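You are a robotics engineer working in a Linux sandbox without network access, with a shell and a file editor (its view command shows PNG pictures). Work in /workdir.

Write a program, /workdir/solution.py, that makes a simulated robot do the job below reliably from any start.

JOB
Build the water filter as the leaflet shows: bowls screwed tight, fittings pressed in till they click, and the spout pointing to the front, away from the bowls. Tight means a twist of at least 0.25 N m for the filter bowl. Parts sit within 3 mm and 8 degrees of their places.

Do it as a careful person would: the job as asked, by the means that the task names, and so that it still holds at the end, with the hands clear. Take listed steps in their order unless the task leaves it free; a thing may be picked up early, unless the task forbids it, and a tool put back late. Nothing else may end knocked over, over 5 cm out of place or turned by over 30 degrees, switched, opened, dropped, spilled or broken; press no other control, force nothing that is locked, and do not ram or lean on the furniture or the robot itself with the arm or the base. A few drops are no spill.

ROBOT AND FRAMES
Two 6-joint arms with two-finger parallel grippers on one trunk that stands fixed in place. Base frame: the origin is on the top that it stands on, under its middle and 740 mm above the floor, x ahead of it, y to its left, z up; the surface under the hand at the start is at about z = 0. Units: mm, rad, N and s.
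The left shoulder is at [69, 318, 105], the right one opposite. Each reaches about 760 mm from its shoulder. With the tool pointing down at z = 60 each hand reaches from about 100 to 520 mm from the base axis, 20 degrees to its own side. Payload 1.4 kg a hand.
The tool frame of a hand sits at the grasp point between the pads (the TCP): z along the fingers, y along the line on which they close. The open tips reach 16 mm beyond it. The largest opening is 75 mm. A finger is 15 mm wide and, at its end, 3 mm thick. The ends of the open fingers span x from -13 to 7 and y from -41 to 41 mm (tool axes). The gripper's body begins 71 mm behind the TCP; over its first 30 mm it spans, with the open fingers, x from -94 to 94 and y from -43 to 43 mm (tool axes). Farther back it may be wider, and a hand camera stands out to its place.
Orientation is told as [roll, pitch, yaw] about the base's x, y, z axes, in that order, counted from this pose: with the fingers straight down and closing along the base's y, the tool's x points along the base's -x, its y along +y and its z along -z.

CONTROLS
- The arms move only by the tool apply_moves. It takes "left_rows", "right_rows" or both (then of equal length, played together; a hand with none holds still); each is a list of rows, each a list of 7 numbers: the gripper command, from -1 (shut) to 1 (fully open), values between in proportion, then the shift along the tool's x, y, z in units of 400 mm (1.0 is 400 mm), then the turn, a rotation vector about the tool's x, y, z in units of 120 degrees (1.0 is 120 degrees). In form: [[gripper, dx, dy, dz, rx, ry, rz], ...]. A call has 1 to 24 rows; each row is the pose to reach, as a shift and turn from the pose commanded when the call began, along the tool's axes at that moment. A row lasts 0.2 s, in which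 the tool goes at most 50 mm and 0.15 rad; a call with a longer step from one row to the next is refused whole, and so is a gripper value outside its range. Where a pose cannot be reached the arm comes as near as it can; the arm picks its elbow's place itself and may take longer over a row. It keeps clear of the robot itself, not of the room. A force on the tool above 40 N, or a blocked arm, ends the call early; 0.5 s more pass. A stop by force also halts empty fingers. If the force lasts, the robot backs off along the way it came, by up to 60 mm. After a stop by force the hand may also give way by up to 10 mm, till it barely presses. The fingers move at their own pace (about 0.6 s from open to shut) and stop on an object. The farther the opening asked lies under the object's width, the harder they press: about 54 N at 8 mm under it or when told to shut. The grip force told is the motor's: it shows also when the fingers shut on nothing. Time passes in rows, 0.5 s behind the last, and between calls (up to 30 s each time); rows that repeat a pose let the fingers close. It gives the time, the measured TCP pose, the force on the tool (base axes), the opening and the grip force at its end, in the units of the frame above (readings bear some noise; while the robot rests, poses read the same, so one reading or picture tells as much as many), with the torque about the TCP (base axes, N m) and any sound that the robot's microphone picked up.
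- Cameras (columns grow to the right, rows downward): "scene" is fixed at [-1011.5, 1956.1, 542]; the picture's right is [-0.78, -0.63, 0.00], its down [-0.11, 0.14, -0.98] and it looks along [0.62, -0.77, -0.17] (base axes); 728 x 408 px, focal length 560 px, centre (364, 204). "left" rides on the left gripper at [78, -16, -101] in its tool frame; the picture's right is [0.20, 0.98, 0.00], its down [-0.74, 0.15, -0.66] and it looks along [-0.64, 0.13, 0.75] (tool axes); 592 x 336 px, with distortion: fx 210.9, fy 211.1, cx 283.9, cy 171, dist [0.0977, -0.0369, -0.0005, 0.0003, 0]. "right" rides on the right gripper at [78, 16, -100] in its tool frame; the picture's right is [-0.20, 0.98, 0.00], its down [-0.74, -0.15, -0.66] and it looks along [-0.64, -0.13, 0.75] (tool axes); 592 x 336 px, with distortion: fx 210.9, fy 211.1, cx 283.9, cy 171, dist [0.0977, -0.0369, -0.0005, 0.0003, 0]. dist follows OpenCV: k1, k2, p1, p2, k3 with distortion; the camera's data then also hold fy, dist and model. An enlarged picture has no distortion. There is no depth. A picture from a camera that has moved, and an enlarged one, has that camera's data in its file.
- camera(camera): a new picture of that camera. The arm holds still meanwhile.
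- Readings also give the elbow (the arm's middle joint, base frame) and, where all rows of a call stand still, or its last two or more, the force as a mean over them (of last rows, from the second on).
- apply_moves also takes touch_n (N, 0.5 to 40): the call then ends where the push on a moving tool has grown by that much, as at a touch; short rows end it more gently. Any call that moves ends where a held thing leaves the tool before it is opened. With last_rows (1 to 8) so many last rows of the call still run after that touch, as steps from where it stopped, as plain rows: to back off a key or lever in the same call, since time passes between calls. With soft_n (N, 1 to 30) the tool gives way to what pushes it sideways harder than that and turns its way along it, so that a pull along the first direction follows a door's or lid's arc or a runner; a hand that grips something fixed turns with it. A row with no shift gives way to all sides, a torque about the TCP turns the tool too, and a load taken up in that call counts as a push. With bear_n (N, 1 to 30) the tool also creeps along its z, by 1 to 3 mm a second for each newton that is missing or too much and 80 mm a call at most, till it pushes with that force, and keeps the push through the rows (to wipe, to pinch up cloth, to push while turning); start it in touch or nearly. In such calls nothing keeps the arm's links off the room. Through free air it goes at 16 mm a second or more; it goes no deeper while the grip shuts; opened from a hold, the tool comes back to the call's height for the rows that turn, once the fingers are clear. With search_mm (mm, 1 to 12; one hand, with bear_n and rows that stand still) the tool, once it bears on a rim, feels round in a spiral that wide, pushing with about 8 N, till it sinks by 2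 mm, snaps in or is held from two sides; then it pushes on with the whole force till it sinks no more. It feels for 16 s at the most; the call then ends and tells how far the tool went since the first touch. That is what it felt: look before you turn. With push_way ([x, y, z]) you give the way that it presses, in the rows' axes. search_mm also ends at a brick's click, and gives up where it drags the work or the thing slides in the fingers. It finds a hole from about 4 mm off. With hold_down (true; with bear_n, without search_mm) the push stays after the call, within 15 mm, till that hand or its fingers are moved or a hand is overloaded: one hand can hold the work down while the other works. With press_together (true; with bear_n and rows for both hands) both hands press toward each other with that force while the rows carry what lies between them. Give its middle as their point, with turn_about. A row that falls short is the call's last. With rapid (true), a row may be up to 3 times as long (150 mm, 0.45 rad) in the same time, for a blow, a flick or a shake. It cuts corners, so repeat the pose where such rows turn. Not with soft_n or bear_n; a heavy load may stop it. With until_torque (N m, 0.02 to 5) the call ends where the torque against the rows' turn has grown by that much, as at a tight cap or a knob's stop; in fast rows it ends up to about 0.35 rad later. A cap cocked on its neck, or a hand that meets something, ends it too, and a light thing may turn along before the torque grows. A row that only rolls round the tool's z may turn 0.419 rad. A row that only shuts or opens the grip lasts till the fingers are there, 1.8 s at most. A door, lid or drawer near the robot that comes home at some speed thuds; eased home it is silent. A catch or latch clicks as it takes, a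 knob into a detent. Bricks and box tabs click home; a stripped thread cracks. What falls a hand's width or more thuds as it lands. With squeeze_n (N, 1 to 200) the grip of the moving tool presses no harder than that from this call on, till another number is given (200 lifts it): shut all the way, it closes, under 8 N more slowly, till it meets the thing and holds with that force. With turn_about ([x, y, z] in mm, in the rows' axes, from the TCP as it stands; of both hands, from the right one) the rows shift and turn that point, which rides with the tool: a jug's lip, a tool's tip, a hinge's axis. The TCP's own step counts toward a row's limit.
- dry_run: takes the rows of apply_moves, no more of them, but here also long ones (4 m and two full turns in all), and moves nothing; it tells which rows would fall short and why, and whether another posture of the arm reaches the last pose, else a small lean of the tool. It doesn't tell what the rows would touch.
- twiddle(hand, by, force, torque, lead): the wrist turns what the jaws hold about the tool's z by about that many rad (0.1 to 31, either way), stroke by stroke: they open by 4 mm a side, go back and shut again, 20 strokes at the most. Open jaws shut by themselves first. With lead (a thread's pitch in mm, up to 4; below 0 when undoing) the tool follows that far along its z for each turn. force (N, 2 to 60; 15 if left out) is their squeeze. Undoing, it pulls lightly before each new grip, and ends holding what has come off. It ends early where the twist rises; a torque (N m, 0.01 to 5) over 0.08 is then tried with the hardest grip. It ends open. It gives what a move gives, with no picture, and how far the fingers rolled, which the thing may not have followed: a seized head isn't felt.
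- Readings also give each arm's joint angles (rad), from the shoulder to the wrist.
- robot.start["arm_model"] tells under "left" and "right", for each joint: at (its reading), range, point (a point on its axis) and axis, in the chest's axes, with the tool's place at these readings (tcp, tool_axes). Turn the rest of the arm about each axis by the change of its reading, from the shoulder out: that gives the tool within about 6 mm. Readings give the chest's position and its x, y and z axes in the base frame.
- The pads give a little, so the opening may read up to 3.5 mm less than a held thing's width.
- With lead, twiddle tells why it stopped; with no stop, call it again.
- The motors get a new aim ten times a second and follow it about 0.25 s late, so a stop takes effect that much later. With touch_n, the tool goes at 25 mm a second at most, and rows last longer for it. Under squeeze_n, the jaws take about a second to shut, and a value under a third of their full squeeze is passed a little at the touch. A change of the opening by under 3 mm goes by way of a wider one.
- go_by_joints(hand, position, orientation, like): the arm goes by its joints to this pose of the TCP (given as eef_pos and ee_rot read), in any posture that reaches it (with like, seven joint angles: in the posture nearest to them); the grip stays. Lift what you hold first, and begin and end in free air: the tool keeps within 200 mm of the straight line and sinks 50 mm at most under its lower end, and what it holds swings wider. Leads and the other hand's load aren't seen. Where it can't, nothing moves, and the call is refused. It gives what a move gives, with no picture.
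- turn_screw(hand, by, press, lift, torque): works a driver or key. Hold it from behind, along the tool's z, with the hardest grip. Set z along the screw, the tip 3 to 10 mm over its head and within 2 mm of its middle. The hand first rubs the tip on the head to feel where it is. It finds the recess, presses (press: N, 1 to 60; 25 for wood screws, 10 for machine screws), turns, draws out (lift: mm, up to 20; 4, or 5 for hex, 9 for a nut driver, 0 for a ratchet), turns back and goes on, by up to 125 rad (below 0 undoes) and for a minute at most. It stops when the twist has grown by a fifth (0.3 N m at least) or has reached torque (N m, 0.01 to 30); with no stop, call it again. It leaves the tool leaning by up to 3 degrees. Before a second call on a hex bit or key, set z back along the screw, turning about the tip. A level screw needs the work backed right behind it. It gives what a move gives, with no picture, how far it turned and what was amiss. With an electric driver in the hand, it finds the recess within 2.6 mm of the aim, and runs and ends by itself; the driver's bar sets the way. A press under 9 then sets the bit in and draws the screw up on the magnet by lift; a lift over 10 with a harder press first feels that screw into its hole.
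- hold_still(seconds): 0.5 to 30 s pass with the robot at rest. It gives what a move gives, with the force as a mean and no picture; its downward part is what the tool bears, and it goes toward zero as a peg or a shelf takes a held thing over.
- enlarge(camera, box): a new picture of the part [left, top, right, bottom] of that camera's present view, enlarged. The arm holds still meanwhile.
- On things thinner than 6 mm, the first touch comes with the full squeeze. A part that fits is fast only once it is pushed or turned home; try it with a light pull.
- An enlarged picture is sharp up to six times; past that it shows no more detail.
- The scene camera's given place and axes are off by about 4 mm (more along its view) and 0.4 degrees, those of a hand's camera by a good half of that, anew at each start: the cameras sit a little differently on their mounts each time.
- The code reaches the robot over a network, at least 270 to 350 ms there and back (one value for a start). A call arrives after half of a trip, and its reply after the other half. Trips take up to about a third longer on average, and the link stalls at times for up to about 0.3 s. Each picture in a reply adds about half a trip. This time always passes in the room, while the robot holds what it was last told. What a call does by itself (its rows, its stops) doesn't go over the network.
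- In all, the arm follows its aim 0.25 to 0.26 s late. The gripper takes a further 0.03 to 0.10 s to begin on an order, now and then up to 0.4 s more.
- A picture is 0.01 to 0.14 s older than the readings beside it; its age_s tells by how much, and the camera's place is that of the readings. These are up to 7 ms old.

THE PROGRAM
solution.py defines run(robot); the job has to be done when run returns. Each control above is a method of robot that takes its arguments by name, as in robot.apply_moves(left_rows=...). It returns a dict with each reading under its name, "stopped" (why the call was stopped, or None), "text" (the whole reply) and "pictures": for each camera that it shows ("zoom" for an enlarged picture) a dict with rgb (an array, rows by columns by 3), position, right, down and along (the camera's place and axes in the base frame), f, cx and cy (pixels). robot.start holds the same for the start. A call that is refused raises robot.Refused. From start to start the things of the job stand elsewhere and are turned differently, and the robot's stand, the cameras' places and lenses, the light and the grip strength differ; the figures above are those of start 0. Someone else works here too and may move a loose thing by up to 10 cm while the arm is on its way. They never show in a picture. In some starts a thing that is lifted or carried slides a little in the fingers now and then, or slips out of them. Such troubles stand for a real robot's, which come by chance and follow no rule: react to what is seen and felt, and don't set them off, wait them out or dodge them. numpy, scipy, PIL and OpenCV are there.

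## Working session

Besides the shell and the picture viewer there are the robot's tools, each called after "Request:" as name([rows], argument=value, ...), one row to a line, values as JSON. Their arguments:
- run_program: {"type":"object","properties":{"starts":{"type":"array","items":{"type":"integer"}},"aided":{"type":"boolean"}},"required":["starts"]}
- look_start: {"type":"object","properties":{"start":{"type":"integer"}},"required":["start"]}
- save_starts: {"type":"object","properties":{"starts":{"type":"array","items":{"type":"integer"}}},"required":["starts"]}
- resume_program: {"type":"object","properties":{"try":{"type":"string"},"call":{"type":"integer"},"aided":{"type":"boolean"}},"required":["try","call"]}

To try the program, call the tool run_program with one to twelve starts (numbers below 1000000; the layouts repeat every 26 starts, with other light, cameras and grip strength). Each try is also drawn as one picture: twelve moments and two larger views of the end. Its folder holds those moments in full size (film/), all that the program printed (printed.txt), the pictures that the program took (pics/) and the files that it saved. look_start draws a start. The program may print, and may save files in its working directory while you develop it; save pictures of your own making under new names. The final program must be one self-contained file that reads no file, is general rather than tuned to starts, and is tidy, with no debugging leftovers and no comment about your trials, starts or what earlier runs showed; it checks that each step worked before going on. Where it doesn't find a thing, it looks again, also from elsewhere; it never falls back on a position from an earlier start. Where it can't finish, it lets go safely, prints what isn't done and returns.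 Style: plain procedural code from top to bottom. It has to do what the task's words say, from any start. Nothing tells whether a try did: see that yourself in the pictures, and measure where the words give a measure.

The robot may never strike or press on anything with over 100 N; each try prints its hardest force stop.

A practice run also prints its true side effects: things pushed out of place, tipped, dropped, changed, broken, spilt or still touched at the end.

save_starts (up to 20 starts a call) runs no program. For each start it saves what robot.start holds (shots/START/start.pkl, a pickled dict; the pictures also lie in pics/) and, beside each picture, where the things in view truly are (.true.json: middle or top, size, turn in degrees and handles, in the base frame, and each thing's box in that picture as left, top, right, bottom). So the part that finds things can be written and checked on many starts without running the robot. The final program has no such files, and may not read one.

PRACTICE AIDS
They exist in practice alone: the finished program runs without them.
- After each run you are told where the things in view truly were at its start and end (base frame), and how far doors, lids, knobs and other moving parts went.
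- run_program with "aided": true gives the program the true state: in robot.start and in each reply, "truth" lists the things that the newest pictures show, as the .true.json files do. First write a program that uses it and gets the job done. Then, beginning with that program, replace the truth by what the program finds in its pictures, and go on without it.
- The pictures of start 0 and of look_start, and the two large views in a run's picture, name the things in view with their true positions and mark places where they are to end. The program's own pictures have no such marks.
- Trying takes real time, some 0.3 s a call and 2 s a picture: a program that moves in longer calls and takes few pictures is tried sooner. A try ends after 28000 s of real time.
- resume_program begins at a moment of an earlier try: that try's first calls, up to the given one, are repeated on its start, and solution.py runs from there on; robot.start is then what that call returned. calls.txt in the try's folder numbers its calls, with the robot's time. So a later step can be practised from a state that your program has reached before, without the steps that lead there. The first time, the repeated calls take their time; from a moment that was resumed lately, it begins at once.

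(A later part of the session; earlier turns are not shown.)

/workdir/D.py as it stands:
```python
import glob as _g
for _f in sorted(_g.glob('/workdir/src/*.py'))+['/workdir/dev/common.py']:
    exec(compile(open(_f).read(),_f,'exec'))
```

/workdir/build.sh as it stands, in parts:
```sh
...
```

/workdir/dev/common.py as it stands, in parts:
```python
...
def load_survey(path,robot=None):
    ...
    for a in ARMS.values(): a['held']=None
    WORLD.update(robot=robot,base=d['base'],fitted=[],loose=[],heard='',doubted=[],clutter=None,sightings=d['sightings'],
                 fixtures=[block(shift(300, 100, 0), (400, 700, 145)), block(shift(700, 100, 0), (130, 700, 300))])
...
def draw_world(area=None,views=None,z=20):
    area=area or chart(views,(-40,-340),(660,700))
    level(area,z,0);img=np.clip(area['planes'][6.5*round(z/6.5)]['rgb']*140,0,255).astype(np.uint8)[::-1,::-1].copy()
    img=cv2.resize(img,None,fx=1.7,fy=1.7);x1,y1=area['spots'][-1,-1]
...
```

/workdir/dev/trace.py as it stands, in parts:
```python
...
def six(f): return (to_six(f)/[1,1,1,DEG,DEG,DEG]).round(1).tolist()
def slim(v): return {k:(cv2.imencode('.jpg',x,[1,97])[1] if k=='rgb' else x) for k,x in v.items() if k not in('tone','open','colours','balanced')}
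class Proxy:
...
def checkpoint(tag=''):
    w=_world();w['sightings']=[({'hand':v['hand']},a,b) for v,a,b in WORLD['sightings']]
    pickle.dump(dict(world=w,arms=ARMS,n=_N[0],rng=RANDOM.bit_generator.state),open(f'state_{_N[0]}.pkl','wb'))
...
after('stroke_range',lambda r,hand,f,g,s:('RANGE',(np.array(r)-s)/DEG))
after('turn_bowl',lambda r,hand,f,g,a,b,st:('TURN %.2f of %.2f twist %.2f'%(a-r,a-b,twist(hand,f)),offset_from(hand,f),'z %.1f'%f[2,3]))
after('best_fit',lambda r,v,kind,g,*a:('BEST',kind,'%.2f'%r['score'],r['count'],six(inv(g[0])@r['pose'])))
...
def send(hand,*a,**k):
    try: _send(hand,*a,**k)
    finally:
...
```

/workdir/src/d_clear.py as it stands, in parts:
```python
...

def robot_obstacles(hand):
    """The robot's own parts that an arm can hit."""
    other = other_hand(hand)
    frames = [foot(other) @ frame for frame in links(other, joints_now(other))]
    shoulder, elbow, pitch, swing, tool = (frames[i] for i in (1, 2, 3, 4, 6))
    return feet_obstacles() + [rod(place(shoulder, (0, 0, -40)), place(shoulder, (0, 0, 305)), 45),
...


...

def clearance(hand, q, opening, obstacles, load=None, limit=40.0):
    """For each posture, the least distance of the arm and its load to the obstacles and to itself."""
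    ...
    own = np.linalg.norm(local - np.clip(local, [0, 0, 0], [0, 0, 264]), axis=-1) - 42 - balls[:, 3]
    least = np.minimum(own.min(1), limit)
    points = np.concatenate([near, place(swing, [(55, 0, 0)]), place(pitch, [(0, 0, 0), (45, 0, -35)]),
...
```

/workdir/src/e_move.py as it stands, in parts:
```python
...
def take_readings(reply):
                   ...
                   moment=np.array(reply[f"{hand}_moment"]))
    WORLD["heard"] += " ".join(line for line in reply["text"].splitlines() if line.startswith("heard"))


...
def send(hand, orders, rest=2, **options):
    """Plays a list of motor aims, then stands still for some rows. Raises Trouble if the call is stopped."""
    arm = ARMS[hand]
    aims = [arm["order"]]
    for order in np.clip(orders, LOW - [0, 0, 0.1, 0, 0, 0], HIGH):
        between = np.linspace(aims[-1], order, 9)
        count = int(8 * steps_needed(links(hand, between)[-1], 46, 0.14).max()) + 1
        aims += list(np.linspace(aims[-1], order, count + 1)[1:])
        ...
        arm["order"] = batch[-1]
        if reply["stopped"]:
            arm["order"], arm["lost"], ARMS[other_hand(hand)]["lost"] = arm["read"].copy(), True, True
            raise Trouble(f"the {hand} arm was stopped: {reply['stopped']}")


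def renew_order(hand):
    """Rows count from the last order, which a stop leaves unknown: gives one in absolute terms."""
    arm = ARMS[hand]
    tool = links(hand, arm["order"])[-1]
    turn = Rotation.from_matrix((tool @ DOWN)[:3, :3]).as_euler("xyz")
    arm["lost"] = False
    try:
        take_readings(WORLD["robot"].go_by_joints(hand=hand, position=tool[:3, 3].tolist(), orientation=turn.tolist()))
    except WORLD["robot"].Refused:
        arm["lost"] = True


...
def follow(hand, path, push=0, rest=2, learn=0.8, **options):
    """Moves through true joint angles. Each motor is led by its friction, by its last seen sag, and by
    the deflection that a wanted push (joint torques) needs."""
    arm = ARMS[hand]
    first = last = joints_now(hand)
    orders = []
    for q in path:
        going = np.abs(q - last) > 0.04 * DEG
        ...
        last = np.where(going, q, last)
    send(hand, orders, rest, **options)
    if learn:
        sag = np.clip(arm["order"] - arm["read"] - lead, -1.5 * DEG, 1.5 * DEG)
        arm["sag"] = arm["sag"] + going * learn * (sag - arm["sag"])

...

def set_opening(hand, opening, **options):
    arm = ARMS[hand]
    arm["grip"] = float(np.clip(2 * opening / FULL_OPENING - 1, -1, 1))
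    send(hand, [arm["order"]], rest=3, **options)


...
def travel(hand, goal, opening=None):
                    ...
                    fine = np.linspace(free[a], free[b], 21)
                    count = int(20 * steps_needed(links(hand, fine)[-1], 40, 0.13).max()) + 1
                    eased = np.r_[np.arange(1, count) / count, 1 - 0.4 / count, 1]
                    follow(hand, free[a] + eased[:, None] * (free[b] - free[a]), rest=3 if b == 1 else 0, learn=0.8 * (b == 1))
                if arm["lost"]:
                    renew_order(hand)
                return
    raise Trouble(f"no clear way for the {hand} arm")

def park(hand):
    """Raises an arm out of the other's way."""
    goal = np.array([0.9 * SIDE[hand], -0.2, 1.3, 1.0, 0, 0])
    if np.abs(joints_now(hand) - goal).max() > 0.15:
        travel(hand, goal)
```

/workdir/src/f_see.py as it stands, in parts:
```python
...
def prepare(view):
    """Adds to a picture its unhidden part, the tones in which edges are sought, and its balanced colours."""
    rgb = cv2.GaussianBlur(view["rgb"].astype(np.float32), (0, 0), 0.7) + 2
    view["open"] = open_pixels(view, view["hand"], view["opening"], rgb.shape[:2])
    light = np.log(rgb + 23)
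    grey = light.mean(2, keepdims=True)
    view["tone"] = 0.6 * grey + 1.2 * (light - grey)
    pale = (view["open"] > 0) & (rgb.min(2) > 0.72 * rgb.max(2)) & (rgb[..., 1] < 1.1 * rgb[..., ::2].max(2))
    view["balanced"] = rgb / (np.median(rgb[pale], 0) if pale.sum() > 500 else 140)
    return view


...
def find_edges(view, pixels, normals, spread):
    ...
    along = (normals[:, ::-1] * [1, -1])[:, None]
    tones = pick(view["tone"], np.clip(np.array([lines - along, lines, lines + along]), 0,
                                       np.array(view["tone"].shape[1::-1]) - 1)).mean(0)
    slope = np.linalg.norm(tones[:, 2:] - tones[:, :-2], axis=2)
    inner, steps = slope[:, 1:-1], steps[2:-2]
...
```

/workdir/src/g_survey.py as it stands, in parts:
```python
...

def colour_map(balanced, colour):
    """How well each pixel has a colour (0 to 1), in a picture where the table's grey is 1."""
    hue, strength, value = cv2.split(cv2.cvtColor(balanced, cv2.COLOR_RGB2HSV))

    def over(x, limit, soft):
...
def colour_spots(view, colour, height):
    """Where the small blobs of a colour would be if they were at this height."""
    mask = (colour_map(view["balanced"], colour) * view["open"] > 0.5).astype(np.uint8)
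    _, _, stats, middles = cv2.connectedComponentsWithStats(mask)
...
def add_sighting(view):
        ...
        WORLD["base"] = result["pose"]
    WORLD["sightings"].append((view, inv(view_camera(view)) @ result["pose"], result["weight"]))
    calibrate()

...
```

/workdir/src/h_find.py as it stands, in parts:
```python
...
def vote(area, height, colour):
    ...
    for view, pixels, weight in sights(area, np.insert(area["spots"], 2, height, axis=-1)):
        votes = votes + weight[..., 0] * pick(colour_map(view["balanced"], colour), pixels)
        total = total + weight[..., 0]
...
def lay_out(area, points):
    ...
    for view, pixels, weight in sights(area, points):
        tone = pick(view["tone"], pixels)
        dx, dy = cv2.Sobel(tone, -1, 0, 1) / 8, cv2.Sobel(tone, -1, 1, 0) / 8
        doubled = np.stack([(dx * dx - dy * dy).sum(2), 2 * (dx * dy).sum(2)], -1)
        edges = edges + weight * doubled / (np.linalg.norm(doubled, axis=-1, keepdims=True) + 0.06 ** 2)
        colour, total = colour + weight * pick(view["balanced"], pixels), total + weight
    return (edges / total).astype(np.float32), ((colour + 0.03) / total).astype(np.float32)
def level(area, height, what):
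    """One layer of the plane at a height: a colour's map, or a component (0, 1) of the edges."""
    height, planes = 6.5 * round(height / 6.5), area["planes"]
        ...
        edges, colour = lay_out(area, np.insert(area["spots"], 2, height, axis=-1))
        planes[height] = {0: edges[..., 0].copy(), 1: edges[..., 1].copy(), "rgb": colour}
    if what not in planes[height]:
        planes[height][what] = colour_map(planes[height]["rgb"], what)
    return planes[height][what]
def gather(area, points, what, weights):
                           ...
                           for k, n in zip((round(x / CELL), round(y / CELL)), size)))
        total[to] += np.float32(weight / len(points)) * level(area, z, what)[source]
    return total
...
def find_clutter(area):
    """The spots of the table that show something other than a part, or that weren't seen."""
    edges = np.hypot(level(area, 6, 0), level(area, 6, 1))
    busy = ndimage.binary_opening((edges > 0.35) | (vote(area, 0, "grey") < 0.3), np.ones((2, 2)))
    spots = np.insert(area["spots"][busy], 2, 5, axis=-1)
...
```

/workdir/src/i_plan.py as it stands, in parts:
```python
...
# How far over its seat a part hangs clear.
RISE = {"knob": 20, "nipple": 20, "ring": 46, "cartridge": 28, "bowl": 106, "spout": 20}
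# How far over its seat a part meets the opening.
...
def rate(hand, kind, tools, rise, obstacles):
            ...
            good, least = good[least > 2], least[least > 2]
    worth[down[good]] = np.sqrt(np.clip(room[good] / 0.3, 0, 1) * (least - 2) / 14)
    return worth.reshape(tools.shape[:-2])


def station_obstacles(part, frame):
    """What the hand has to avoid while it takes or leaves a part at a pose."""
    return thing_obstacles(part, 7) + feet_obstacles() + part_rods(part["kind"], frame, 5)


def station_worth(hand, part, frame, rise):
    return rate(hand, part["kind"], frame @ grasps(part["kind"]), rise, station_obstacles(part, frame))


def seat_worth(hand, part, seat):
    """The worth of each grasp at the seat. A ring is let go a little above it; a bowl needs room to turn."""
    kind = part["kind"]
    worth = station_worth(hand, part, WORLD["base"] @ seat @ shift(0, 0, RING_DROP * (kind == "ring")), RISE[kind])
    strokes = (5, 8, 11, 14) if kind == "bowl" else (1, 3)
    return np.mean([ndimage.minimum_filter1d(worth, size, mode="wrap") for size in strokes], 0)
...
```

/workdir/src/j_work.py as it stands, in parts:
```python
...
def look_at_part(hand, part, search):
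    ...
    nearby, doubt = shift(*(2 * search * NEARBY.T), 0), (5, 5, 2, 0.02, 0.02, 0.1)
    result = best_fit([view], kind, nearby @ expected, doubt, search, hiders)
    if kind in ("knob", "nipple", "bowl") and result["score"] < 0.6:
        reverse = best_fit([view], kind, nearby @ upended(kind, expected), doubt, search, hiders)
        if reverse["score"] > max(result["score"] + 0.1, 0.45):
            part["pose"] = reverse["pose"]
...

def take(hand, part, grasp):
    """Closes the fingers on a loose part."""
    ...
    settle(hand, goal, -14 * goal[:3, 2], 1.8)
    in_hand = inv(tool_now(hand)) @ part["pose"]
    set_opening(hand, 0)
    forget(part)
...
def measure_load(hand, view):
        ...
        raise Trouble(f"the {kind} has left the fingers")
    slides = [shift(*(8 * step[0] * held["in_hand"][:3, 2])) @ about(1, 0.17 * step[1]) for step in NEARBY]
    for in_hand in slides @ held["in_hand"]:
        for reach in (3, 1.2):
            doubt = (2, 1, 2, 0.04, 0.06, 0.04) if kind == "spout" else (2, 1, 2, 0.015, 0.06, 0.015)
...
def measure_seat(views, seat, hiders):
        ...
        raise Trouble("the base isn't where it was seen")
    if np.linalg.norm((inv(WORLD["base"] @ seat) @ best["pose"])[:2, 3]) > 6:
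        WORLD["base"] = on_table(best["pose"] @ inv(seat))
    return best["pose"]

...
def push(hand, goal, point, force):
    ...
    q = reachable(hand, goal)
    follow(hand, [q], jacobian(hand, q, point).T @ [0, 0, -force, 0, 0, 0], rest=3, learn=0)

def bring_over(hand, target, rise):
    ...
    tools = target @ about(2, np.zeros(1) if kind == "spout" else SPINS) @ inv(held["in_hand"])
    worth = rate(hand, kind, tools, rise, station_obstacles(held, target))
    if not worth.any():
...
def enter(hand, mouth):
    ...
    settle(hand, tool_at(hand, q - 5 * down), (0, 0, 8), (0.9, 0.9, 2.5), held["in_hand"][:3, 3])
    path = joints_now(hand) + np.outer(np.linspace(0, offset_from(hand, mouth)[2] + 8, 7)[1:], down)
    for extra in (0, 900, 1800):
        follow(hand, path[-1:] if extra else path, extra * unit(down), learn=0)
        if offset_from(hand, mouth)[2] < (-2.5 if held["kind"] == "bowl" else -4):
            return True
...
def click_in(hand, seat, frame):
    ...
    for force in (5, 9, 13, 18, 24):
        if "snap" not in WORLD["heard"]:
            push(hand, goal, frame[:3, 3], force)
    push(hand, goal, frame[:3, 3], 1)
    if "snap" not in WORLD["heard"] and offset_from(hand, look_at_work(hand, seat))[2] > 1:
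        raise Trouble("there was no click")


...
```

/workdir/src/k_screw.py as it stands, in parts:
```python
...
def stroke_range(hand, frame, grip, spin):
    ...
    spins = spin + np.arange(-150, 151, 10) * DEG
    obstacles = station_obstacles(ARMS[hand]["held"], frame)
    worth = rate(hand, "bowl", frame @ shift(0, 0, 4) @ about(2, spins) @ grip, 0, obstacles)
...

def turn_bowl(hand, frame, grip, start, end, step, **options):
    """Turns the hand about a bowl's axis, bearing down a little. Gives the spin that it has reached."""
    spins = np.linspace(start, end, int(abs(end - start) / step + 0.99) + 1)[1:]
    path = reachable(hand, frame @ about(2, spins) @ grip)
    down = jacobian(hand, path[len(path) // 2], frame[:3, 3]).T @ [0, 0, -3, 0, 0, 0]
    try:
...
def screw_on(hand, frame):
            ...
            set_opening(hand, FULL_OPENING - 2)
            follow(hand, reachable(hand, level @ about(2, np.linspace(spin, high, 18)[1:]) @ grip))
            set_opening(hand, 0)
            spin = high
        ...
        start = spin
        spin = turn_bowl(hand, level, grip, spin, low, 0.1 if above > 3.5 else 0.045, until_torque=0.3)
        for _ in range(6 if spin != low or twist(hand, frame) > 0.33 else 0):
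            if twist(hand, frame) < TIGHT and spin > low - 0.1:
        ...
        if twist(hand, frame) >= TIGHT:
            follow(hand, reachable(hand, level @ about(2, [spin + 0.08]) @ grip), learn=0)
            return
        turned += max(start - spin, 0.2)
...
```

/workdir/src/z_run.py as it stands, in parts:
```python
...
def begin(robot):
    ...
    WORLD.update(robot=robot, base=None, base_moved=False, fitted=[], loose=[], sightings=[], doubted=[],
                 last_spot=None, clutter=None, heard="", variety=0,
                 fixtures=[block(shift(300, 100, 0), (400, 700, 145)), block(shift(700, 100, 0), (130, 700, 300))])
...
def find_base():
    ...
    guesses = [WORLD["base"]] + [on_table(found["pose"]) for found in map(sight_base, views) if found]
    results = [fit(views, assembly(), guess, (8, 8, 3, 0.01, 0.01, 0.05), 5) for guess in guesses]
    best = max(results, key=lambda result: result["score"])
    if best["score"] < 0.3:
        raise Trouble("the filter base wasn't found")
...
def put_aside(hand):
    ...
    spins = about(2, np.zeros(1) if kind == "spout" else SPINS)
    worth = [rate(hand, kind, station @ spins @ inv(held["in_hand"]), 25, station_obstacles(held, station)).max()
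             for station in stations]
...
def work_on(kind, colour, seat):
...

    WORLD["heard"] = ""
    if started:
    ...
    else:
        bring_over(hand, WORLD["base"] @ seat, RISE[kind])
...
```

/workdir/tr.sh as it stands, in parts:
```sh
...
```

```bash
cd /workdir && cat runs/028_start14/printed.txt | head; W=420 ./tr.sh 028_start14 8 99 full | grep -v "^    fit" | grep -v "^left_\|^right_\|^chest" | tail -62
```

```text
BEST cartridge 0.83 258 [-1.8,-0.3,1.3,0.1,0.5,0.1]
  #9 l n=5 p=[340.4,487.1,103.3] F=[0.7,-0.4,1.7] w=53.0
look_at_part left cartridge 2
BEST cartridge 0.77 298 [0.7,0.4,0,0.1,-0.1,-0.1]
  #11 l n=7 p=[345.2,498.9,72.9] F=[1.4,0.5,2.2] w=53.0
settle left 1.8
  #12 l n=4 p=[345.1,498.8,72.1] F=[0.4,-1.5,4.2] w=34.6
lift left
  #13 l n=6 p=[345.4,497.9,99.3] F=[-0.5,0.2,-4] w=34.6
bring_over left 28
travel left
  #15 l n=6 p=[422.6,559.2,204.7] F=[0,1.1,-2.7] w=34.6
  #16 l n=17 p=[481,291.1,156.3] F=[-6.9,-0.2,-4.8] w=34.6
line_up left 19.8
AT [0.2,-0.7,31.6,0.1,0.5,20] seat off [0.2,0.5,-0.1]
settle left
  #19 l n=7 p=[480.9,291.7,150.9] F=[7.2,1,1.8] w=34.6
  #20 l n=8 p=[482.7,292.6,137.9] F=[-2.8,0.1,0.5] w=34.6
ENTER True [ 0.2 -0.5 -6.2]
  #21 l n=7 p=[481,292.8,126.4] F=[7.1,-0.3,2.8] w=34.6
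push left 3
  #22 l n=4 p=[480.9,292.9,124.2] F=[-3.3,-0.3,0.9] w=34.6
let_go left
  #23 l n=4 p=[478.1,293.3,119.5] F=[-4.1,-0.3,-0.8] w=52.6
withdraw left
  #24 l n=8 p=[458.4,297.7,183] F=[-0.5,-0.8,-2.9] w=52.6
check_seated left cartridge
BEST cartridge 0.69 384 [0.8,-0.8,0.5,0.5,0,-0]
PRINT sediment cartridge: in place
travel left
  #27 l n=15 p=[277.5,575.6,383.6] F=[0.4,2.1,2.7] w=52.6
travel left
  #28 l n=16 p=[283,298.9,171.8] F=[2.8,0.2,1.8] w=52.6
  #29 l n=9 p=[182.9,301.4,100.2] F=[3.3,0.1,1.9] w=52.6 left hand out of reach,approached as far as the arm can: row 4 (row 4: the arm would meet the robot's body; short by 24.0 mm and 0.035 rad)
LAG [1,-14,26,2,-1,1]
time: 58.8
left hand out of reach,approached as far as the arm can: row 4 (row 4: the arm would meet the robot's body; short by 24.0 mm and 0.035 rad)
left joints allow a turn about the tool's z of: [0,-1.92]
  #30 l n=3 p=[182.8,301.4,100.1] F=[1.9,0.2,1.8] w=52.6
LAG [1,-14,26,2,-1,1]
time: 60.2
left joints allow a turn about the tool's z of: [0,-1.92]
  #31 l n=8 p=[344.5,291.7,291.4] F=[-3.5,0.6,-4.8] w=52.6
LAG [1,-11,35,-9,0,0]
time: 62.6
left joints allow a turn about the tool's z of: [2.094,-2.269]
END 62.6
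```

```bash
cd /workdir && cat > dev/m4.py <<'E'
_push=push
FORCES=[7,5,4]
def push(hand,goal,point,force): _push(hand,goal,point,FORCES.pop(0))
def job(robot):
    quick(robot,'025_start14',[6,7,8])
def run(robot): guarded(job,Proxy(robot))
E
./build.sh dev/trace.py dev/m4.py
```

```text
(no output)
```

Request:
run_program(starts=[14])

```text
start 14: the program ran to its end; ended at 190 s after 100 calls; force stops 0; side effects: none; picture: runs/029_start14/film.png
truly, at the start (base frame, mm): filter base middle [452.0, 207.0, 36.0], turned -94.0 degrees; seal ring middle [240.0, 448.0, 23.0], turned 92.0 degrees; sediment cartridge middle [349.0, 489.0, 43.0], turned -133.0 degrees; seal ring middle [243.0, 362.0, 23.0], turned 92.0 degrees; carbon cartridge middle [423.0, 408.0, 43.0], turned -132.0 degrees; seal ring middle [245.0, 276.0, 23.0], turned 92.0 degrees; ceramic cartridge middle [552.0, 486.0, 43.0], turned 56.0 degrees; filter bowl middle [334.0, -36.0, 54.0], turned 91.0 degrees; filter bowl middle [408.0, -28.0, 54.0], turned 97.0 degrees; filter bowl middle [490.0, -22.0, 54.0], turned 79.0 degrees; hose nipple middle [302.0, 110.0, 23.0], turned 123.0 degrees; blue knob middle [159.0, 96.0, 17.0], turned 40.0 degrees; red knob middle [158.0, 433.0, 17.0], turned 118.0 degrees; spout middle [240.0, 33.0, 73.0], turned -3.0 degrees; short rail middle [396.0, -213.0, 7.0], turned 0.0 degrees; drip tray middle [411.0, -410.0, 11.0], turned -90.0 degrees
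truly, at the end (base frame, mm): filter base middle [452.0, 207.0, 36.0], turned -94.0 degrees; seal ring middle [240.0, 448.0, 23.0], turned 92.0 degrees; sediment cartridge middle [480.0, 293.0, 95.0], turned 162.0 degrees; seal ring middle [243.0, 362.0, 23.0], turned 92.0 degrees; carbon cartridge middle [474.0, 206.0, 95.0], turned 148.0 degrees; seal ring middle [245.0, 276.0, 23.0], turned 92.0 degrees; ceramic cartridge middle [466.0, 118.0, 95.0], turned 25.0 degrees; filter bowl middle [334.0, -36.0, 54.0], turned 91.0 degrees; filter bowl middle [408.0, -28.0, 54.0], turned 97.0 degrees; filter bowl middle [490.0, -22.0, 54.0], turned 79.0 degrees; hose nipple middle [302.0, 110.0, 23.0], turned 123.0 degrees; red knob middle [158.0, 433.0, 17.0], turned 118.0 degrees; spout middle [240.0, 33.0, 73.0], turned -3.0 degrees; plate hoop middle [316.0, -658.0, 47.0], turned 0.0 degrees; plate hoop middle [352.0, -658.0, 47.0], turned 0.0 degrees; cutlery cup middle [240.0, -625.0, 40.0], turned -90.0 degrees
```

```bash
cd /workdir && W=420 ./tr.sh 029_start14 8 199 full | grep -v "^    fit" | grep -A7 "^push" | head -50
```

```text
push left 7
  #22 l n=4 p=[480.2,294.2,125.4] F=[5.1,-1.3,6.3] w=34.6
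let_go left
  #23 l n=4 p=[480.5,293.6,126] F=[0.4,-0.6,0.3] w=52.6 left hand out of reach,approached as far as the arm can: row 1 (row 1: the arm can't take that pose from this posture; short by 0.0 mm and 0.07 rad)
withdraw left
  #24 l n=8 p=[452.5,288.7,188.7] F=[-0.3,0.9,-2.6] w=52.6
LAG [0,5,-10,8,0,1]
check_seated left cartridge
--
push left 5
  #55 l n=4 p=[473.9,203,116] F=[-5.1,2.3,5.9] w=34.8
LAG [1,7,-5,8,-1,1]
let_go left
  #56 l n=4 p=[474.1,202.5,118.4] F=[-0.2,0.7,0.3] w=52.8 left hand out of reach,approached as far as the arm can: row 1 (row 1: the arm can't take that pose from this posture; short by 0.0 mm and 0.087 rad)
LAG [1,7,-5,7,-1,1]
withdraw left
  #57 l n=9 p=[434.5,217.7,168.1] F=[-0.1,-0.8,-2.9] w=52.8
--
push left 4
  #94 l n=4 p=[472.6,113.2,124.4] F=[-6.9,2.2,5] w=34.9
LAG [2,10,-13,17,-3,2]
let_go left
  #95 l n=4 p=[472.8,111.9,126.9] F=[-0.1,-0.3,0.1] w=52.9 left hand out of reach,approached as far as the arm can: row 1 (row 1: the arm can't take that pose from this posture; short by 0.0 mm and 0.105 rad)
LAG [2,10,-12,17,-3,2]
withdraw left
  #96 l n=9 p=[415.8,123,175.6] F=[3.2,-0.6,1.5] w=52.9
```

```bash
cd /workdir && cat t8.py | head -40; cat t9.py | head -30; time python3 t10.py
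```

```text
from D import *
import re,collections
for h in SIDE: ARMS[h]={'error':np.zeros(24),'play':np.zeros(6),'read':np.array([.9*SIDE[h],-.2,1.3,1,0,0])}
def data():
    ok=[];bad=[];C=collections.Counter()
    for f in sorted(glob.glob('runs/027_*/dry.pkl')):
        rd,w,out=pickle.load(open(f,'rb'))
        for hand,path,g,t in out:
            s=SIDE[hand]
            if 'REFUSED' in t: C['ref']+=1;continue
            rv=np.array([to_six(c)[3:] for c in inv(links(hand,rd[hand])[-1])@links(hand,path)[-1]])
            if np.linalg.norm(rv,axis=1).max()>2.85: C['wrap']+=1;continue
            m=re.search(r'short: row ([\d, ]+) \(row (\d+): ([^;]*); short by ([\d.]+)',t)
            k=int(m[2])-1 if m else 24;C[m[3][:28] if m else 'ok']+=1
            ok+=[(s,g,*q) for q in path[max(k-4,0):k]]
            if m: bad.append((s,g,*path[k],float(m[4]),1 if 'body' in m[3] else 2 if 'other' in m[3] else 0,k))
    return np.array(ok),np.array(bad),C
if __name__=='__main__':
    ok,bad,C=data();print(C,len(ok),len(bad))
    for kind in (1,2,0):
      for s,hand in((1,'left'),(-1,'right')):
        b=bad[(bad[:,0]==s)&(bad[:,9]==kind)];c=clearance(hand,b[:,2:8],75,robot_obstacles(hand),limit=99)
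        print(kind,hand,len(b),np.percentile(c,[5,25,50,75,90,95,99,100]))
    for s,hand in((1,'left'),(-1,'right')):
        b=ok[ok[:,0]==s];print(np.percentile(clearance(hand,b[:,2:8],75,robot_obstacles(hand),limit=99),[0,1,5,25,50]))
from t8 import *
Q,G,B,GB,X=pickle.load(open('tmp/dry.pkl','rb'))
k=X[:,1]==1;B,GB,X=B[k],GB[k],X[k]
def table(q):
    _, shoulder, elbow, pitch, swing, _, tool = links('left', q)
    hb=hand_balls('left',75);nf=2*len(FINGER)
    groups={'tip':(tool,hb[:nf][hb[:nf,2]>-30]),'fback':(tool,hb[:nf][hb[:nf,2]<=-30]),'palm':(tool,hb[nf:nf+12]),'motor':(tool,hb[nf+12:nf+16]),'stalk':(tool,hb[-5:-1]),'cam':(tool,hb[-1:]),
      'j5':(swing,np.array([(55,0,0,36.)])),'pitch':(pitch,np.array([(0,0,0,42.),(45,0,-35,30)])),'fore':(elbow,np.array([(x,0,55,38.) for x in (0,60,120,180)]))}
    F=feet_obstacles();out={}
    for g,(fr,b) in groups.items():
        p=place(fr,b[:,:3])
        for n,ob in zip(('mast0','mast1','pole','plate','foot'),(F[0],F[1],F[2],F[5],F[6])): out[g,n]=(distances(p,ob)-b[:,3]).min(1)
        if g not in('fore','pitch'):
            loc=place(inv(shoulder),p);out[g,'upper']=(np.linalg.norm(loc-np.clip(loc,[0,0,0],[0,0,264]),axis=-1)-42-b[:,3]).min(1)
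    return out
a,b=table(Q),table(B);expl=np.zeros(len(B),bool)
for key in a:
    m=np.sort(a[key])[[0,3,20]];hit=b[key]<m[1];expl|=hit
    if hit.sum()>3: print(key,m,hit.sum())
print(expl.mean())
train ok pct [-44.4 -10.3  -3.5  -0.5   1.8] bad pct [-4.8 -2.4 -0.3  0.8 20.3 64.1]
test ok pct [-37.2 -13.8  -3.5  -0.8   1.6] bad pct [-4.7 -1.8  0.6  2.   6.3 48.8]
S 6 [ 0. 41.  9.  8.] 90
S 6 [ -5.  40. -34.  17.] 67
S 6 [ -4.  53. -61.  13.] 133
S 6 [  4. -38.  11.   5.] 63
S 6 [  5. -52. -34.   4.] 30
S 6 [  2. -60. -59.   4.] 55
S 6 [-38.  50. -62.  16.] 53
S 6 [-76.  54. -56.  13.] 75
S 6 [-29. -46. -62.  18.] 32
S 6 [-80. -48. -61.  18.] 34
S 6 [-30. -25. -39.  35.] 31
S 6 [-34.   5. -91.  32.] 12
S 6 [ -48.   -0. -119.   29.] 13
S 6 [ -43.    2. -177.   30.] 23
S 6 [  84.  -17. -110.   16.] 520
S 6 [  38.   -5. -121.   -1.] 10
S 6 [-82.  -0. -97.  18.] 7
S 6 [-11.  -6. -77.   9.] 0
S 4 [77. -0.  2. 29.] 12
S 3 [-11. -19.  53.  47.] 9
S 3 [ 24. -19. -11.  37.] 9
S 2 [170.   5.  47.  37.] 3
S 2 [ 36. -47.  -1.  76.] 23
C 7 [-7. 14. 20.  8. -4. 33. 47.] 50
C 7 [-4. -1.  1.  0.  2. 79. 34.] 35
C 7 [  -0.   -2.   90. -173.    8.  565.   22.] 87
C 7 [ 64. 225.  39.  60. 374.  40.  38.] 454
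C 7 [ 41. 298.   9.  60. 300.  61.  29.] 1
C 1 [  3.   1. -11. -19.  -0. 263.  40.] 182
C 1 [-3. -4. -4. -3.  5. 43. 48.] 402
C 0 [ -1.  13.  -7. -13. -14. -38.  50.] 76
C 7 [-28.  -1.  91.  73.  -4. 152. -17.] 17
1.0 [-7.3 -4.5 -2.3  0. ] [-5.6 -0.5]
0.15 [-7.9 -5.  -2.4 -0.3] [-8.1 -0.7]
real	0m33.276s
user	0m32.738s
sys	0m0.200s
```

```bash
cd /workdir && cp -r src tmp/src_025 && python3 - <<'E'
from rep import edit
# ---- body model
edit('src/d_clear.py',
'''def robot_obstacles(hand):
    """The robot's own parts that an arm can hit."""
    other = other_hand(hand)
    frames = [foot(other) @ frame for frame in links(other, joints_now(other))]
''','''def parked(hand):
    return np.array([0.9 * SIDE[hand], -0.2, 1.3, 1.0, 0, 0])


def robot_obstacles(hand, posture=joints_now):
    """The robot's own parts that an arm can hit, the other arm among them."""
    other = other_hand(hand)
    frames = [foot(other) @ frame for frame in links(other, posture(other))]
''',
'''def clearance(hand, q, opening, obstacles, load=None, limit=40.0):''',
'''# The controller keeps these balls of the hand out of capsules round the robot's body, by its own readings.
GUARDED = np.array([(x, side * y, z, r) for side in (1, -1) for x, y, z, r in (
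    (0, 40, 9, 8), (-3, 43, -34, 14), (-3, 50, -60, 14), (-38, 50, -62, 16), (-78, 51, -58, 15))]
    + [(-44, 0, z, 30) for z in (-91, -120, -150, -177)] + [(84, -17, -110, 16)])
BODY = [((0, 0, 10), (0, 0, 33), 50), ((0, 0, 0), (0, 0, 79), 34), ((0, 0, 90), (-173, 0, 565), 22),
        ((60, 225, 40), (60, 375, 40), 38), ((60, -225, 40), (60, -375, 40), 38)]


def body_room(hand, q):
    """For each posture, how far the hand is from where the controller would halt it."""
    base, shoulder, _, _, swing, _, tool = links(hand, read_joints(hand, q))
    points = np.concatenate([place(tool, GUARDED[:, :3] * [1, SIDE[hand], 1]), place(swing, [(77, 0, 0)])], 1)
    least = np.inf
    for frame, start, end, radius in [(pose(), *capsule) for capsule in BODY] + [
            (base, (0, 0, 0), (0, 0, -38), 50), (shoulder, (0, 0, -4), (0, 0, 43), 48),
            (shoulder, (0, 0, 0), (-19, 0, 263), 40)]:
        local, axis = place(inv(frame), points) - start, np.subtract(end, start)
        along = np.clip(local @ axis / (axis @ axis), 0, 1)[..., None] * axis
        least = np.minimum(least, np.linalg.norm(local - along, axis=-1) - radius)
    return (least - np.r_[GUARDED[:, 3], 29]).min(1)


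def clearance(hand, q, opening, obstacles, load=None, limit=40.0):''',
'least = np.minimum(own.min(1), limit)','least = np.minimum(np.minimum(own.min(1), body_room(hand, q) - 3), limit)')
# ---- moving
edit('src/e_move.py',
'''    """Plays a list of motor aims, then stands still for some rows. Raises Trouble if the call is stopped."""''',
'''    """Plays a list of motor aims, then stands still for some rows. If the call ends early, gives the reason."""''',
'46, 0.14)','46, 0.128)',
'''        if reply["stopped"]:
            arm["order"], arm["lost"], ARMS[other_hand(hand)]["lost"] = arm["read"].copy(), True, True
            raise Trouble(f"the {hand} arm was stopped: {reply['stopped']}")
''','''        reason = reply["stopped"] or next((line for line in reply["text"].splitlines() if "out of reach" in line), None)
        if reason:
            arm["order"], arm["lost"], ARMS[other_hand(hand)]["lost"] = arm["read"].copy(), True, True
            return reason
    return None
''',
'''    """Rows count from the last order, which a stop leaves unknown: gives one in absolute terms."""
    arm = ARMS[hand]
    tool = links(hand, arm["order"])[-1]
    turn = Rotation.from_matrix((tool @ DOWN)[:3, :3]).as_euler("xyz")
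    arm["lost"] = False
    try:
        take_readings(WORLD["robot"].go_by_joints(hand=hand, position=tool[:3, 3].tolist(), orientation=turn.tolist()))
    except WORLD["robot"].Refused:
        arm["lost"] = True
''','''    """Rows count from the last order, which a stop or a release leaves in doubt: gives it in absolute terms."""
    arm = ARMS[hand]
    tool = links(hand, arm["order"])[-1]
    turn = Rotation.from_matrix((tool @ DOWN)[:3, :3]).as_euler("xyz")
    if arm["lost"]:
        try:
            reply = WORLD["robot"].go_by_joints(hand=hand, position=tool[:3, 3].tolist(), orientation=turn.tolist())
        except WORLD["robot"].Refused:
            return
        take_readings(reply)
        arm["lost"] = bool(reply["stopped"])
''',
'''    the deflection that a wanted push (joint torques) needs."""
    arm = ARMS[hand]
    first = last = joints_now(hand)
    orders = []
''','''    the deflection that a wanted push (joint torques) needs. In free air it learns the sag anew."""
    arm, last, orders = ARMS[hand], joints_now(hand), []
''',
'''    send(hand, orders, rest, **options)
    if learn:
''','''    reason = send(hand, orders, rest, **options)
    if learn and not reason and np.abs(arm["order"] - arm["read"] - lead).max() > 5 * DEG:
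        reason, arm["lost"] = "it lags far behind", True
        send(hand, [arm["read"]])
    if reason:
        WORLD["shunned"] += [] if options else [(hand, path[-1])]
        raise Trouble(f"the {hand} arm ended short of its goal: {reason}")
    if learn:
''',
'''def set_opening(hand, opening, **options):
    arm = ARMS[hand]
    arm["grip"] = float(np.clip(2 * opening / FULL_OPENING - 1, -1, 1))
    send(hand, [arm["order"]], rest=3, **options)
''','''def set_opening(hand, opening):
    """Shuts or opens the fingers. Before they open, the arm stops pressing on what they hold."""
    arm = ARMS[hand]
    if opening:
        send(hand, [arm["read"] + arm["sag"]], rest=0)
        arm["lost"] = True
    arm["grip"] = float(np.clip(2 * opening / FULL_OPENING - 1, -1, 1))
    if send(hand, [arm["order"]], rest=3):
        send(hand, [arm["order"]], rest=3)
''',
'''    arm = ARMS[hand]
    start, load = joints_now(hand), load_balls(hand)
''','''    renew_order(hand)
    arm, start, load = ARMS[hand], joints_now(hand), load_balls(hand)
''',
'''                if arm["lost"]:
                    renew_order(hand)
                return
''','''                renew_order(hand)
                return
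''',
'40, 0.13)','40, 0.12)',
'''    goal = np.array([0.9 * SIDE[hand], -0.2, 1.3, 1.0, 0, 0])
    if np.abs(joints_now(hand) - goal).max() > 0.15:
        travel(hand, goal)
''','''    if np.abs(joints_now(hand) - parked(hand)).max() > 0.15:
        travel(hand, parked(hand))
''',
'''    WORLD["heard"] += " ".join(line for line in reply["text"].splitlines() if line.startswith("heard"))
''','''    for line in reply["text"].splitlines():
        if line.startswith("heard") and ("snap" in line or "pop" in line):
            WORLD["clicked"] = line.rfind("snap") > line.rfind("pop")
''')
# ---- planning
edit('src/i_plan.py',
'''    worth[down[good]] = np.sqrt(np.clip(room[good] / 0.3, 0, 1) * (least - 2) / 14)
''','''    worth[down[good]] = np.sqrt(np.clip(room[good] / 0.3, 0, 1) * (least - 2) / 14)
    for posture in (posture for whose, posture in WORLD["shunned"] if whose == hand):
        worth[down[good]] *= 1 - 0.8 * np.exp(-((q[:, good] - posture) ** 2).sum(-1).min(0) / 0.4 ** 2)
''',
'''def station_obstacles(part, frame):
    """What the hand has to avoid while it takes or leaves a part at a pose."""
    return thing_obstacles(part, 7) + feet_obstacles() + part_rods(part["kind"], frame, 5)
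''','''def station_obstacles(hand, part, frame):
    """What a hand has to avoid while it takes or leaves a part at a pose."""
    return thing_obstacles(part, 7) + robot_obstacles(hand, parked) + part_rods(part["kind"], frame, 5)
''','rise, station_obstacles(part, frame))','rise, station_obstacles(hand, part, frame))',
'''def seat_worth(hand, part, seat):
    """The worth of each grasp at the seat. A ring is let go a little above it; a bowl needs room to turn."""
    kind = part["kind"]
    worth = station_worth(hand, part, WORLD["base"] @ seat @ shift(0, 0, RING_DROP * (kind == "ring")), RISE[kind])
''','''def release_pose(kind, seat):
    """Where a part is let go: a ring a little above its seat."""
    return WORLD["base"] @ seat @ shift(0, 0, RING_DROP * (kind == "ring"))


def seat_worth(hand, part, seat):
    """The worth of each grasp at the seat. A bowl needs room to turn."""
    kind = part["kind"]
    worth = station_worth(hand, part, release_pose(kind, seat), RISE[kind])
''','"ring": 46,','"ring": 40,')
edit('src/j_work.py',
'''    result = best_fit([view], kind, nearby @ expected, doubt, search, hiders)
''','''    result = best_fit([view], kind, nearby @ expected, doubt, search, hiders)
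    if result["count"] < 25:
        return
''',
'''def take(hand, part, grasp):''','''def centred(in_hand):
    """The fingers bring a part's axis into the plane midway between them."""
    axis = in_hand[:3, 2]
    pinch = in_hand[:3, 3] - axis * (axis @ in_hand[:3, 3])
    turn = Rotation.from_rotvec(np.cross(axis, unit(axis * [1, 0, 1]))).as_matrix()
    return pose(turn, pinch * [1, 0, 1]) @ pose(place=-pinch) @ in_hand


def take(hand, part, grasp):''',
'''    in_hand = inv(tool_now(hand)) @ part["pose"]
''','''    if np.linalg.norm(miss(hand, goal, (0, 0, 8))) > 6:
        WORLD["shunned"].append((hand, joints_now(hand)))
        raise Trouble(f"the fingers don't get round the {kind}")
    in_hand = centred(inv(tool_now(hand)) @ part["pose"])
''',
'''    slides = [shift(*(8 * step[0] * held["in_hand"][:3, 2])) @ about(1, 0.17 * step[1]) for step in NEARBY]
    for in_hand in slides @ held["in_hand"]:
''','''    slides = [shift(*(8 * along * held["in_hand"][:3, 2])) @ about(1, 0.17 * swing)
              for along, swing in [*NEARBY, *(2 * NEARBY[1:5])]]
    for in_hand in slides @ centred(held["in_hand"]):
''',
'''    if np.linalg.norm((inv(WORLD["base"] @ seat) @ best["pose"])[:2, 3]) > 6:
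        WORLD["base"] = on_table(best["pose"] @ inv(seat))
''','''    base, ends = on_table(best["pose"] @ inv(seat)), [(-155, 0, 0), (155, 0, 0)]
    if np.linalg.norm(place(base, ends) - place(WORLD["base"], ends), axis=1).max() > 7:
        WORLD["base"] = base
''',
'rise, station_obstacles(held, target))','rise, station_obstacles(hand, held, target))',
'''    path = joints_now(hand) + np.outer(np.linspace(0, offset_from(hand, mouth)[2] + 8, 7)[1:], down)
''','''    depth = {"bowl": 2.5, "spout": 6.5}.get(held["kind"], 4)
    path = joints_now(hand) + np.outer(np.linspace(0, offset_from(hand, mouth)[2] + max(8, depth + 4), 7)[1:], down)
''','''< (-2.5 if held["kind"] == "bowl" else -4):''','''< -depth:''',
'''        if "snap" not in WORLD["heard"]:
            push(hand, goal, frame[:3, 3], force)
    push(hand, goal, frame[:3, 3], 1)
    if "snap" not in WORLD["heard"] and offset_from(hand, look_at_work(hand, seat))[2] > 1:
        raise Trouble("there was no click")
''','''        if not WORLD["clicked"]:
            push(hand, goal, frame[:3, 3], force)
    if not WORLD["clicked"]:
        send(hand, [ARMS[hand]["read"]])
        if offset_from(hand, look_at_work(hand, seat))[2] > 1:
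            raise Trouble("there was no click")
''',
'''    withdraw(hand, tool_now(hand) @ shift(0, 0, -BACK_OFF))
    return part''','''    withdraw(hand, tool_now(hand) @ shift(0, 0, -BACK_OFF))
    return part''')
edit('src/k_screw.py','station_obstacles(ARMS[hand]["held"], frame)','station_obstacles(hand, ARMS[hand]["held"], frame)',
'''def turn_bowl(hand, frame, grip, start, end, step, **options):
    """Turns the hand about a bowl's axis, bearing down a little. Gives the spin that it has reached."""''',
'''def turn_bowl(hand, frame, grip, start, end, step, force=0, **options):
    """Turns the hand about a bowl's axis, bearing down with a force. Gives the spin that it has reached."""''',
'[0, 0, -3, 0, 0, 0]','[0, 0, -force, 0, 0, 0]',
'''            follow(hand, reachable(hand, level @ about(2, np.linspace(spin, high, 18)[1:]) @ grip))
''','''            renew_order(hand)
            follow(hand, reachable(hand, level @ about(2, np.linspace(spin, high, 18)[1:]) @ grip))
            settle(hand, level @ about(2, high) @ grip, (0, 0, 6), (3, 3, 5), tries=3)
''',
'''        spin = turn_bowl(hand, level, grip, spin, low, 0.1 if above > 3.5 else 0.045, until_torque=0.3)
''','''        step = 0.1 if turned + spin - low < 14 else 0.05 if turned + spin - low < 18 else 0.03
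        spin = turn_bowl(hand, level, grip, spin, low, step, 2.5 if turned < 3 else 0, until_torque=0.3)
''',
'''            follow(hand, reachable(hand, level @ about(2, [spin + 0.08]) @ grip), learn=0)
            return''','''            return''')
edit('src/z_run.py','heard="", variety=0,','clicked=False, variety=0, shunned=[],',
'25, station_obstacles(held, station))','25, station_obstacles(hand, held, station))',
'WORLD["heard"] = ""','WORLD["clicked"] = False','"snap" in WORLD["heard"]','WORLD["clicked"]',
'bring_over(hand, WORLD["base"] @ seat, RISE[kind])','bring_over(hand, release_pose(kind, seat), RISE[kind])',
'''    results = [fit(views, assembly(), guess, (8, 8, 3, 0.01, 0.01, 0.05), 5) for guess in guesses]
    best = max(results, key=lambda result: result["score"])
''','''    best = {"score": 0.0}
    for frame in guesses + [WORLD["base"] @ about(2, turn * DEG) for turn in (-7, 7, -14, 14)]:
        for reach in (7, 3):
            result = fit(views, assembly(), frame, (8, 8, 3, 0.01, 0.01, 0.06), reach)
            frame = result["pose"]
        best = max(best, result, key=lambda result: result["score"])
''')
# ---- memory
edit('src/f_see.py',
'''    """Adds to a picture its unhidden part, the tones in which edges are sought, and its balanced colours."""
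    rgb = cv2.GaussianBlur(view["rgb"].astype(np.float32), (0, 0), 0.7) + 2
    view["open"] = open_pixels(view, view["hand"], view["opening"], rgb.shape[:2])
    light = np.log(rgb + 23)
    grey = light.mean(2, keepdims=True)
    view["tone"] = 0.6 * grey + 1.2 * (light - grey)
    pale = (view["open"] > 0) & (rgb.min(2) > 0.72 * rgb.max(2)) & (rgb[..., 1] < 1.1 * rgb[..., ::2].max(2))
    view["balanced"] = rgb / (np.median(rgb[pale], 0) if pale.sum() > 500 else 140)
    return view
''','''    """Adds to a picture its unhidden part, a smoothed copy (64 steps a level), and the table's grey in that."""
    rgb = view["smooth"] = cv2.GaussianBlur(view["rgb"].astype(np.uint16) * 64 + 128, (0, 0), 0.7, sigmaY=0.7)
    view["open"] = open_pixels(view, view["hand"], view["opening"], rgb.shape[:2])
    pale = (view["open"] > 0) & (rgb.min(2) > 0.72 * rgb.max(2)) & (rgb[..., 1] < 1.1 * rgb[..., ::2].max(2))
    view["grey"] = np.float32(np.median(rgb[pale], 0) if pale.sum() > 500 else 9000)
    return view


def tone_of(smooth):
    """The tones in which edges are sought: colour counts twice as much as brightness."""
    light = np.log(smooth + np.float32(1472))
    return light @ np.float32(1.2 * np.eye(3) - 0.2)
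''',
'''    tones = pick(view["tone"], np.clip(np.array([lines - along, lines, lines + along]), 0,
                                       np.array(view["tone"].shape[1::-1]) - 1)).mean(0)
''','''    lines = np.clip(np.array([lines - along, lines, lines + along]), 0, np.array(view["open"].shape[::-1]) - 1)
    tones = tone_of(pick(view["smooth"], lines)).mean(0)
''',
'''def colour_map(balanced, colour):
    """How well each pixel has a colour (0 to 1), in a picture where the table's grey is 1."""
    hue, strength, value = cv2.split(cv2.cvtColor(balanced, cv2.COLOR_RGB2HSV))
''','''def colour_map(rgb, grey, colour):
    """How well each pixel has a colour (0 to 1), given the table's grey in that picture."""
    hue, strength, value = cv2.split(cv2.cvtColor(rgb / np.float32(grey), cv2.COLOR_RGB2HSV))
''')
edit('src/g_survey.py','colour_map(view["balanced"], colour)','colour_map(view["smooth"], view["grey"], colour)',
'''    WORLD["sightings"].append((view, inv(view_camera(view)) @ result["pose"], result["weight"]))
''','''    WORLD["sightings"].append(({"hand": view["hand"], "read": view["read"]},
                               inv(view_camera(view)) @ result["pose"], result["weight"]))
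''')
edit('src/h_find.py','pick(colour_map(view["balanced"], colour), pixels)','pick(colour_map(view["smooth"], view["grey"], colour), pixels)',
'''        tone = pick(view["tone"], pixels)
''','''        smooth = pick(view["smooth"], pixels)
        tone = tone_of(smooth)
''','weight * pick(view["balanced"], pixels)','weight * (smooth / view["grey"])',
'''    """One layer of the plane at a height: a colour's map, or a component (0, 1) of the edges."""''',
'''    """One layer of the plane at a height, in per cent: a colour's map, or a component (0, 1) of the edges."""''',
'''        planes[height] = {0: edges[..., 0].copy(), 1: edges[..., 1].copy(), "rgb": colour}
''','''        planes[height] = {k: np.rint(100 * edges[..., k]).astype(np.int8) for k in (0, 1)}
        planes[height]["rgb"] = np.rint(100 * np.minimum(colour, 2.5)).astype(np.uint8)
''','''colour_map(planes[height]["rgb"], what)''','''np.rint(100 * colour_map(planes[height]["rgb"], 100, what)).astype(np.int8)''',
'np.float32(weight / len(points))','np.float32(0.01 * weight / len(points))',
'''    edges = np.hypot(level(area, 6, 0), level(area, 6, 1))
''','''    edges = np.hypot(0.01 * level(area, 6, 0), 0.01 * level(area, 6, 1))
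''')
edit('dev/common.py',"heard='',","clicked=False,shunned=[],variety=0,","area['planes'][6.5*round(z/6.5)]['rgb']*140","area['planes'][6.5*round(z/6.5)]['rgb']*1.4")
edit('dev/trace.py',"not in('tone','open','colours','balanced')","not in('smooth','open','grey')",
"""    w=_world();w['sightings']=[({'hand':v['hand']},a,b) for v,a,b in WORLD['sightings']]""","""    w=_world();w['sightings']=WORLD['sightings']""",
"lambda r,hand,f,g,a,b,st:","lambda r,hand,f,g,a,b,*st:",
"    try: _send(hand,*a,**k)","    try: return _send(hand,*a,**k)")
E
cat t2.py t3.py; ./build.sh
```

```text
from D import *
import D
imgs=[]
for k in sys.argv[1:]:
    views=load_survey(f'tmp/start{k}/survey.pkl');t=time.time()
    take_stock(views)
    print(k,'%.0fs'%(time.time()-t),*['%s%.2f/%d'%(p['kind'][:2],p['worth'],np.arccos(p['pose'][2,2])/DEG) for p in WORLD['loose']],end=' | ')
    keep=WORLD['loose'];area=chart(views,(-40,-340),(660,700))
    for kind,colour in (('spout','chrome'),):
        print('next',kind,'%.2f'%best_match(area,kind,candidates(area,kind,colour))[0])
    pickle.dump(dict(loose=WORLD['loose'],fixtures=WORLD['fixtures'],base=WORLD['base'],arms=ARMS,clutter=WORLD['clutter']),open(f'tmp/stock{k}.pkl','wb'))
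    img=draw_world(area);x1,y1=area['spots'][-1,-1]
    for x,y in WORLD['clutter']: cv2.circle(img,(int((y1-y)*1.7/CELL),int((x1-x)*1.7/CELL)),0,(0,255,255))
    cv2.imwrite(f'tmp/world{k}.png',img[...,::-1])
from D import *
for k in sys.argv[1:]:
    d=pickle.load(open(f'tmp/stock{k}.pkl','rb'));ARMS.update(d.pop('arms'));WORLD.update(d,fitted=[],variety=0);o=[];t=time.time()
    for name,kind,colour,seat in STEPS:
        for n in range(5):
            try: p=plan_step(kind,colour,seat)
            except Trouble as e: o.append(kind[:2]+'FAIL');break
            g=p['grasp'];txt='%s%.2f%s%d'%(p['part']['kind'][:2],p['worth'],p['hand'][0],np.arccos(-g[2,2])/DEG)
            if p['station'] is None: o.append(txt);WORLD['loose']=[q for q in WORLD['loose'] if q is not p['part']];break
            o.append(txt+'->(%d,%d,%d)'%(*middle_of(p['part']['kind'],p['station'])[:2],np.arccos(p['station'][2,2])/DEG));p['part']['pose']=p['station']
        WORLD['fitted'].append(dict(kind=kind,seat=seat))
    print(k,'%.0fs'%(time.time()-t),*o)Traceback (most recent call last):
  File "<stdin>", line 244, in <module>
  File "/workdir/rep.py", line 4, in edit
    assert s.count(a)==1,(s.count(a),a)
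           ^^^^^^^^^^^^^
AssertionError: (0, 'def colour_map(balanced, colour):\n    """How well each pixel has a colour (0 to 1), in a picture where the table\'s grey is 1."""\n    hue, strength, value = cv2.split(cv2.cvtColor(balanced, cv2.COLOR_RGB2HSV))\n')
```

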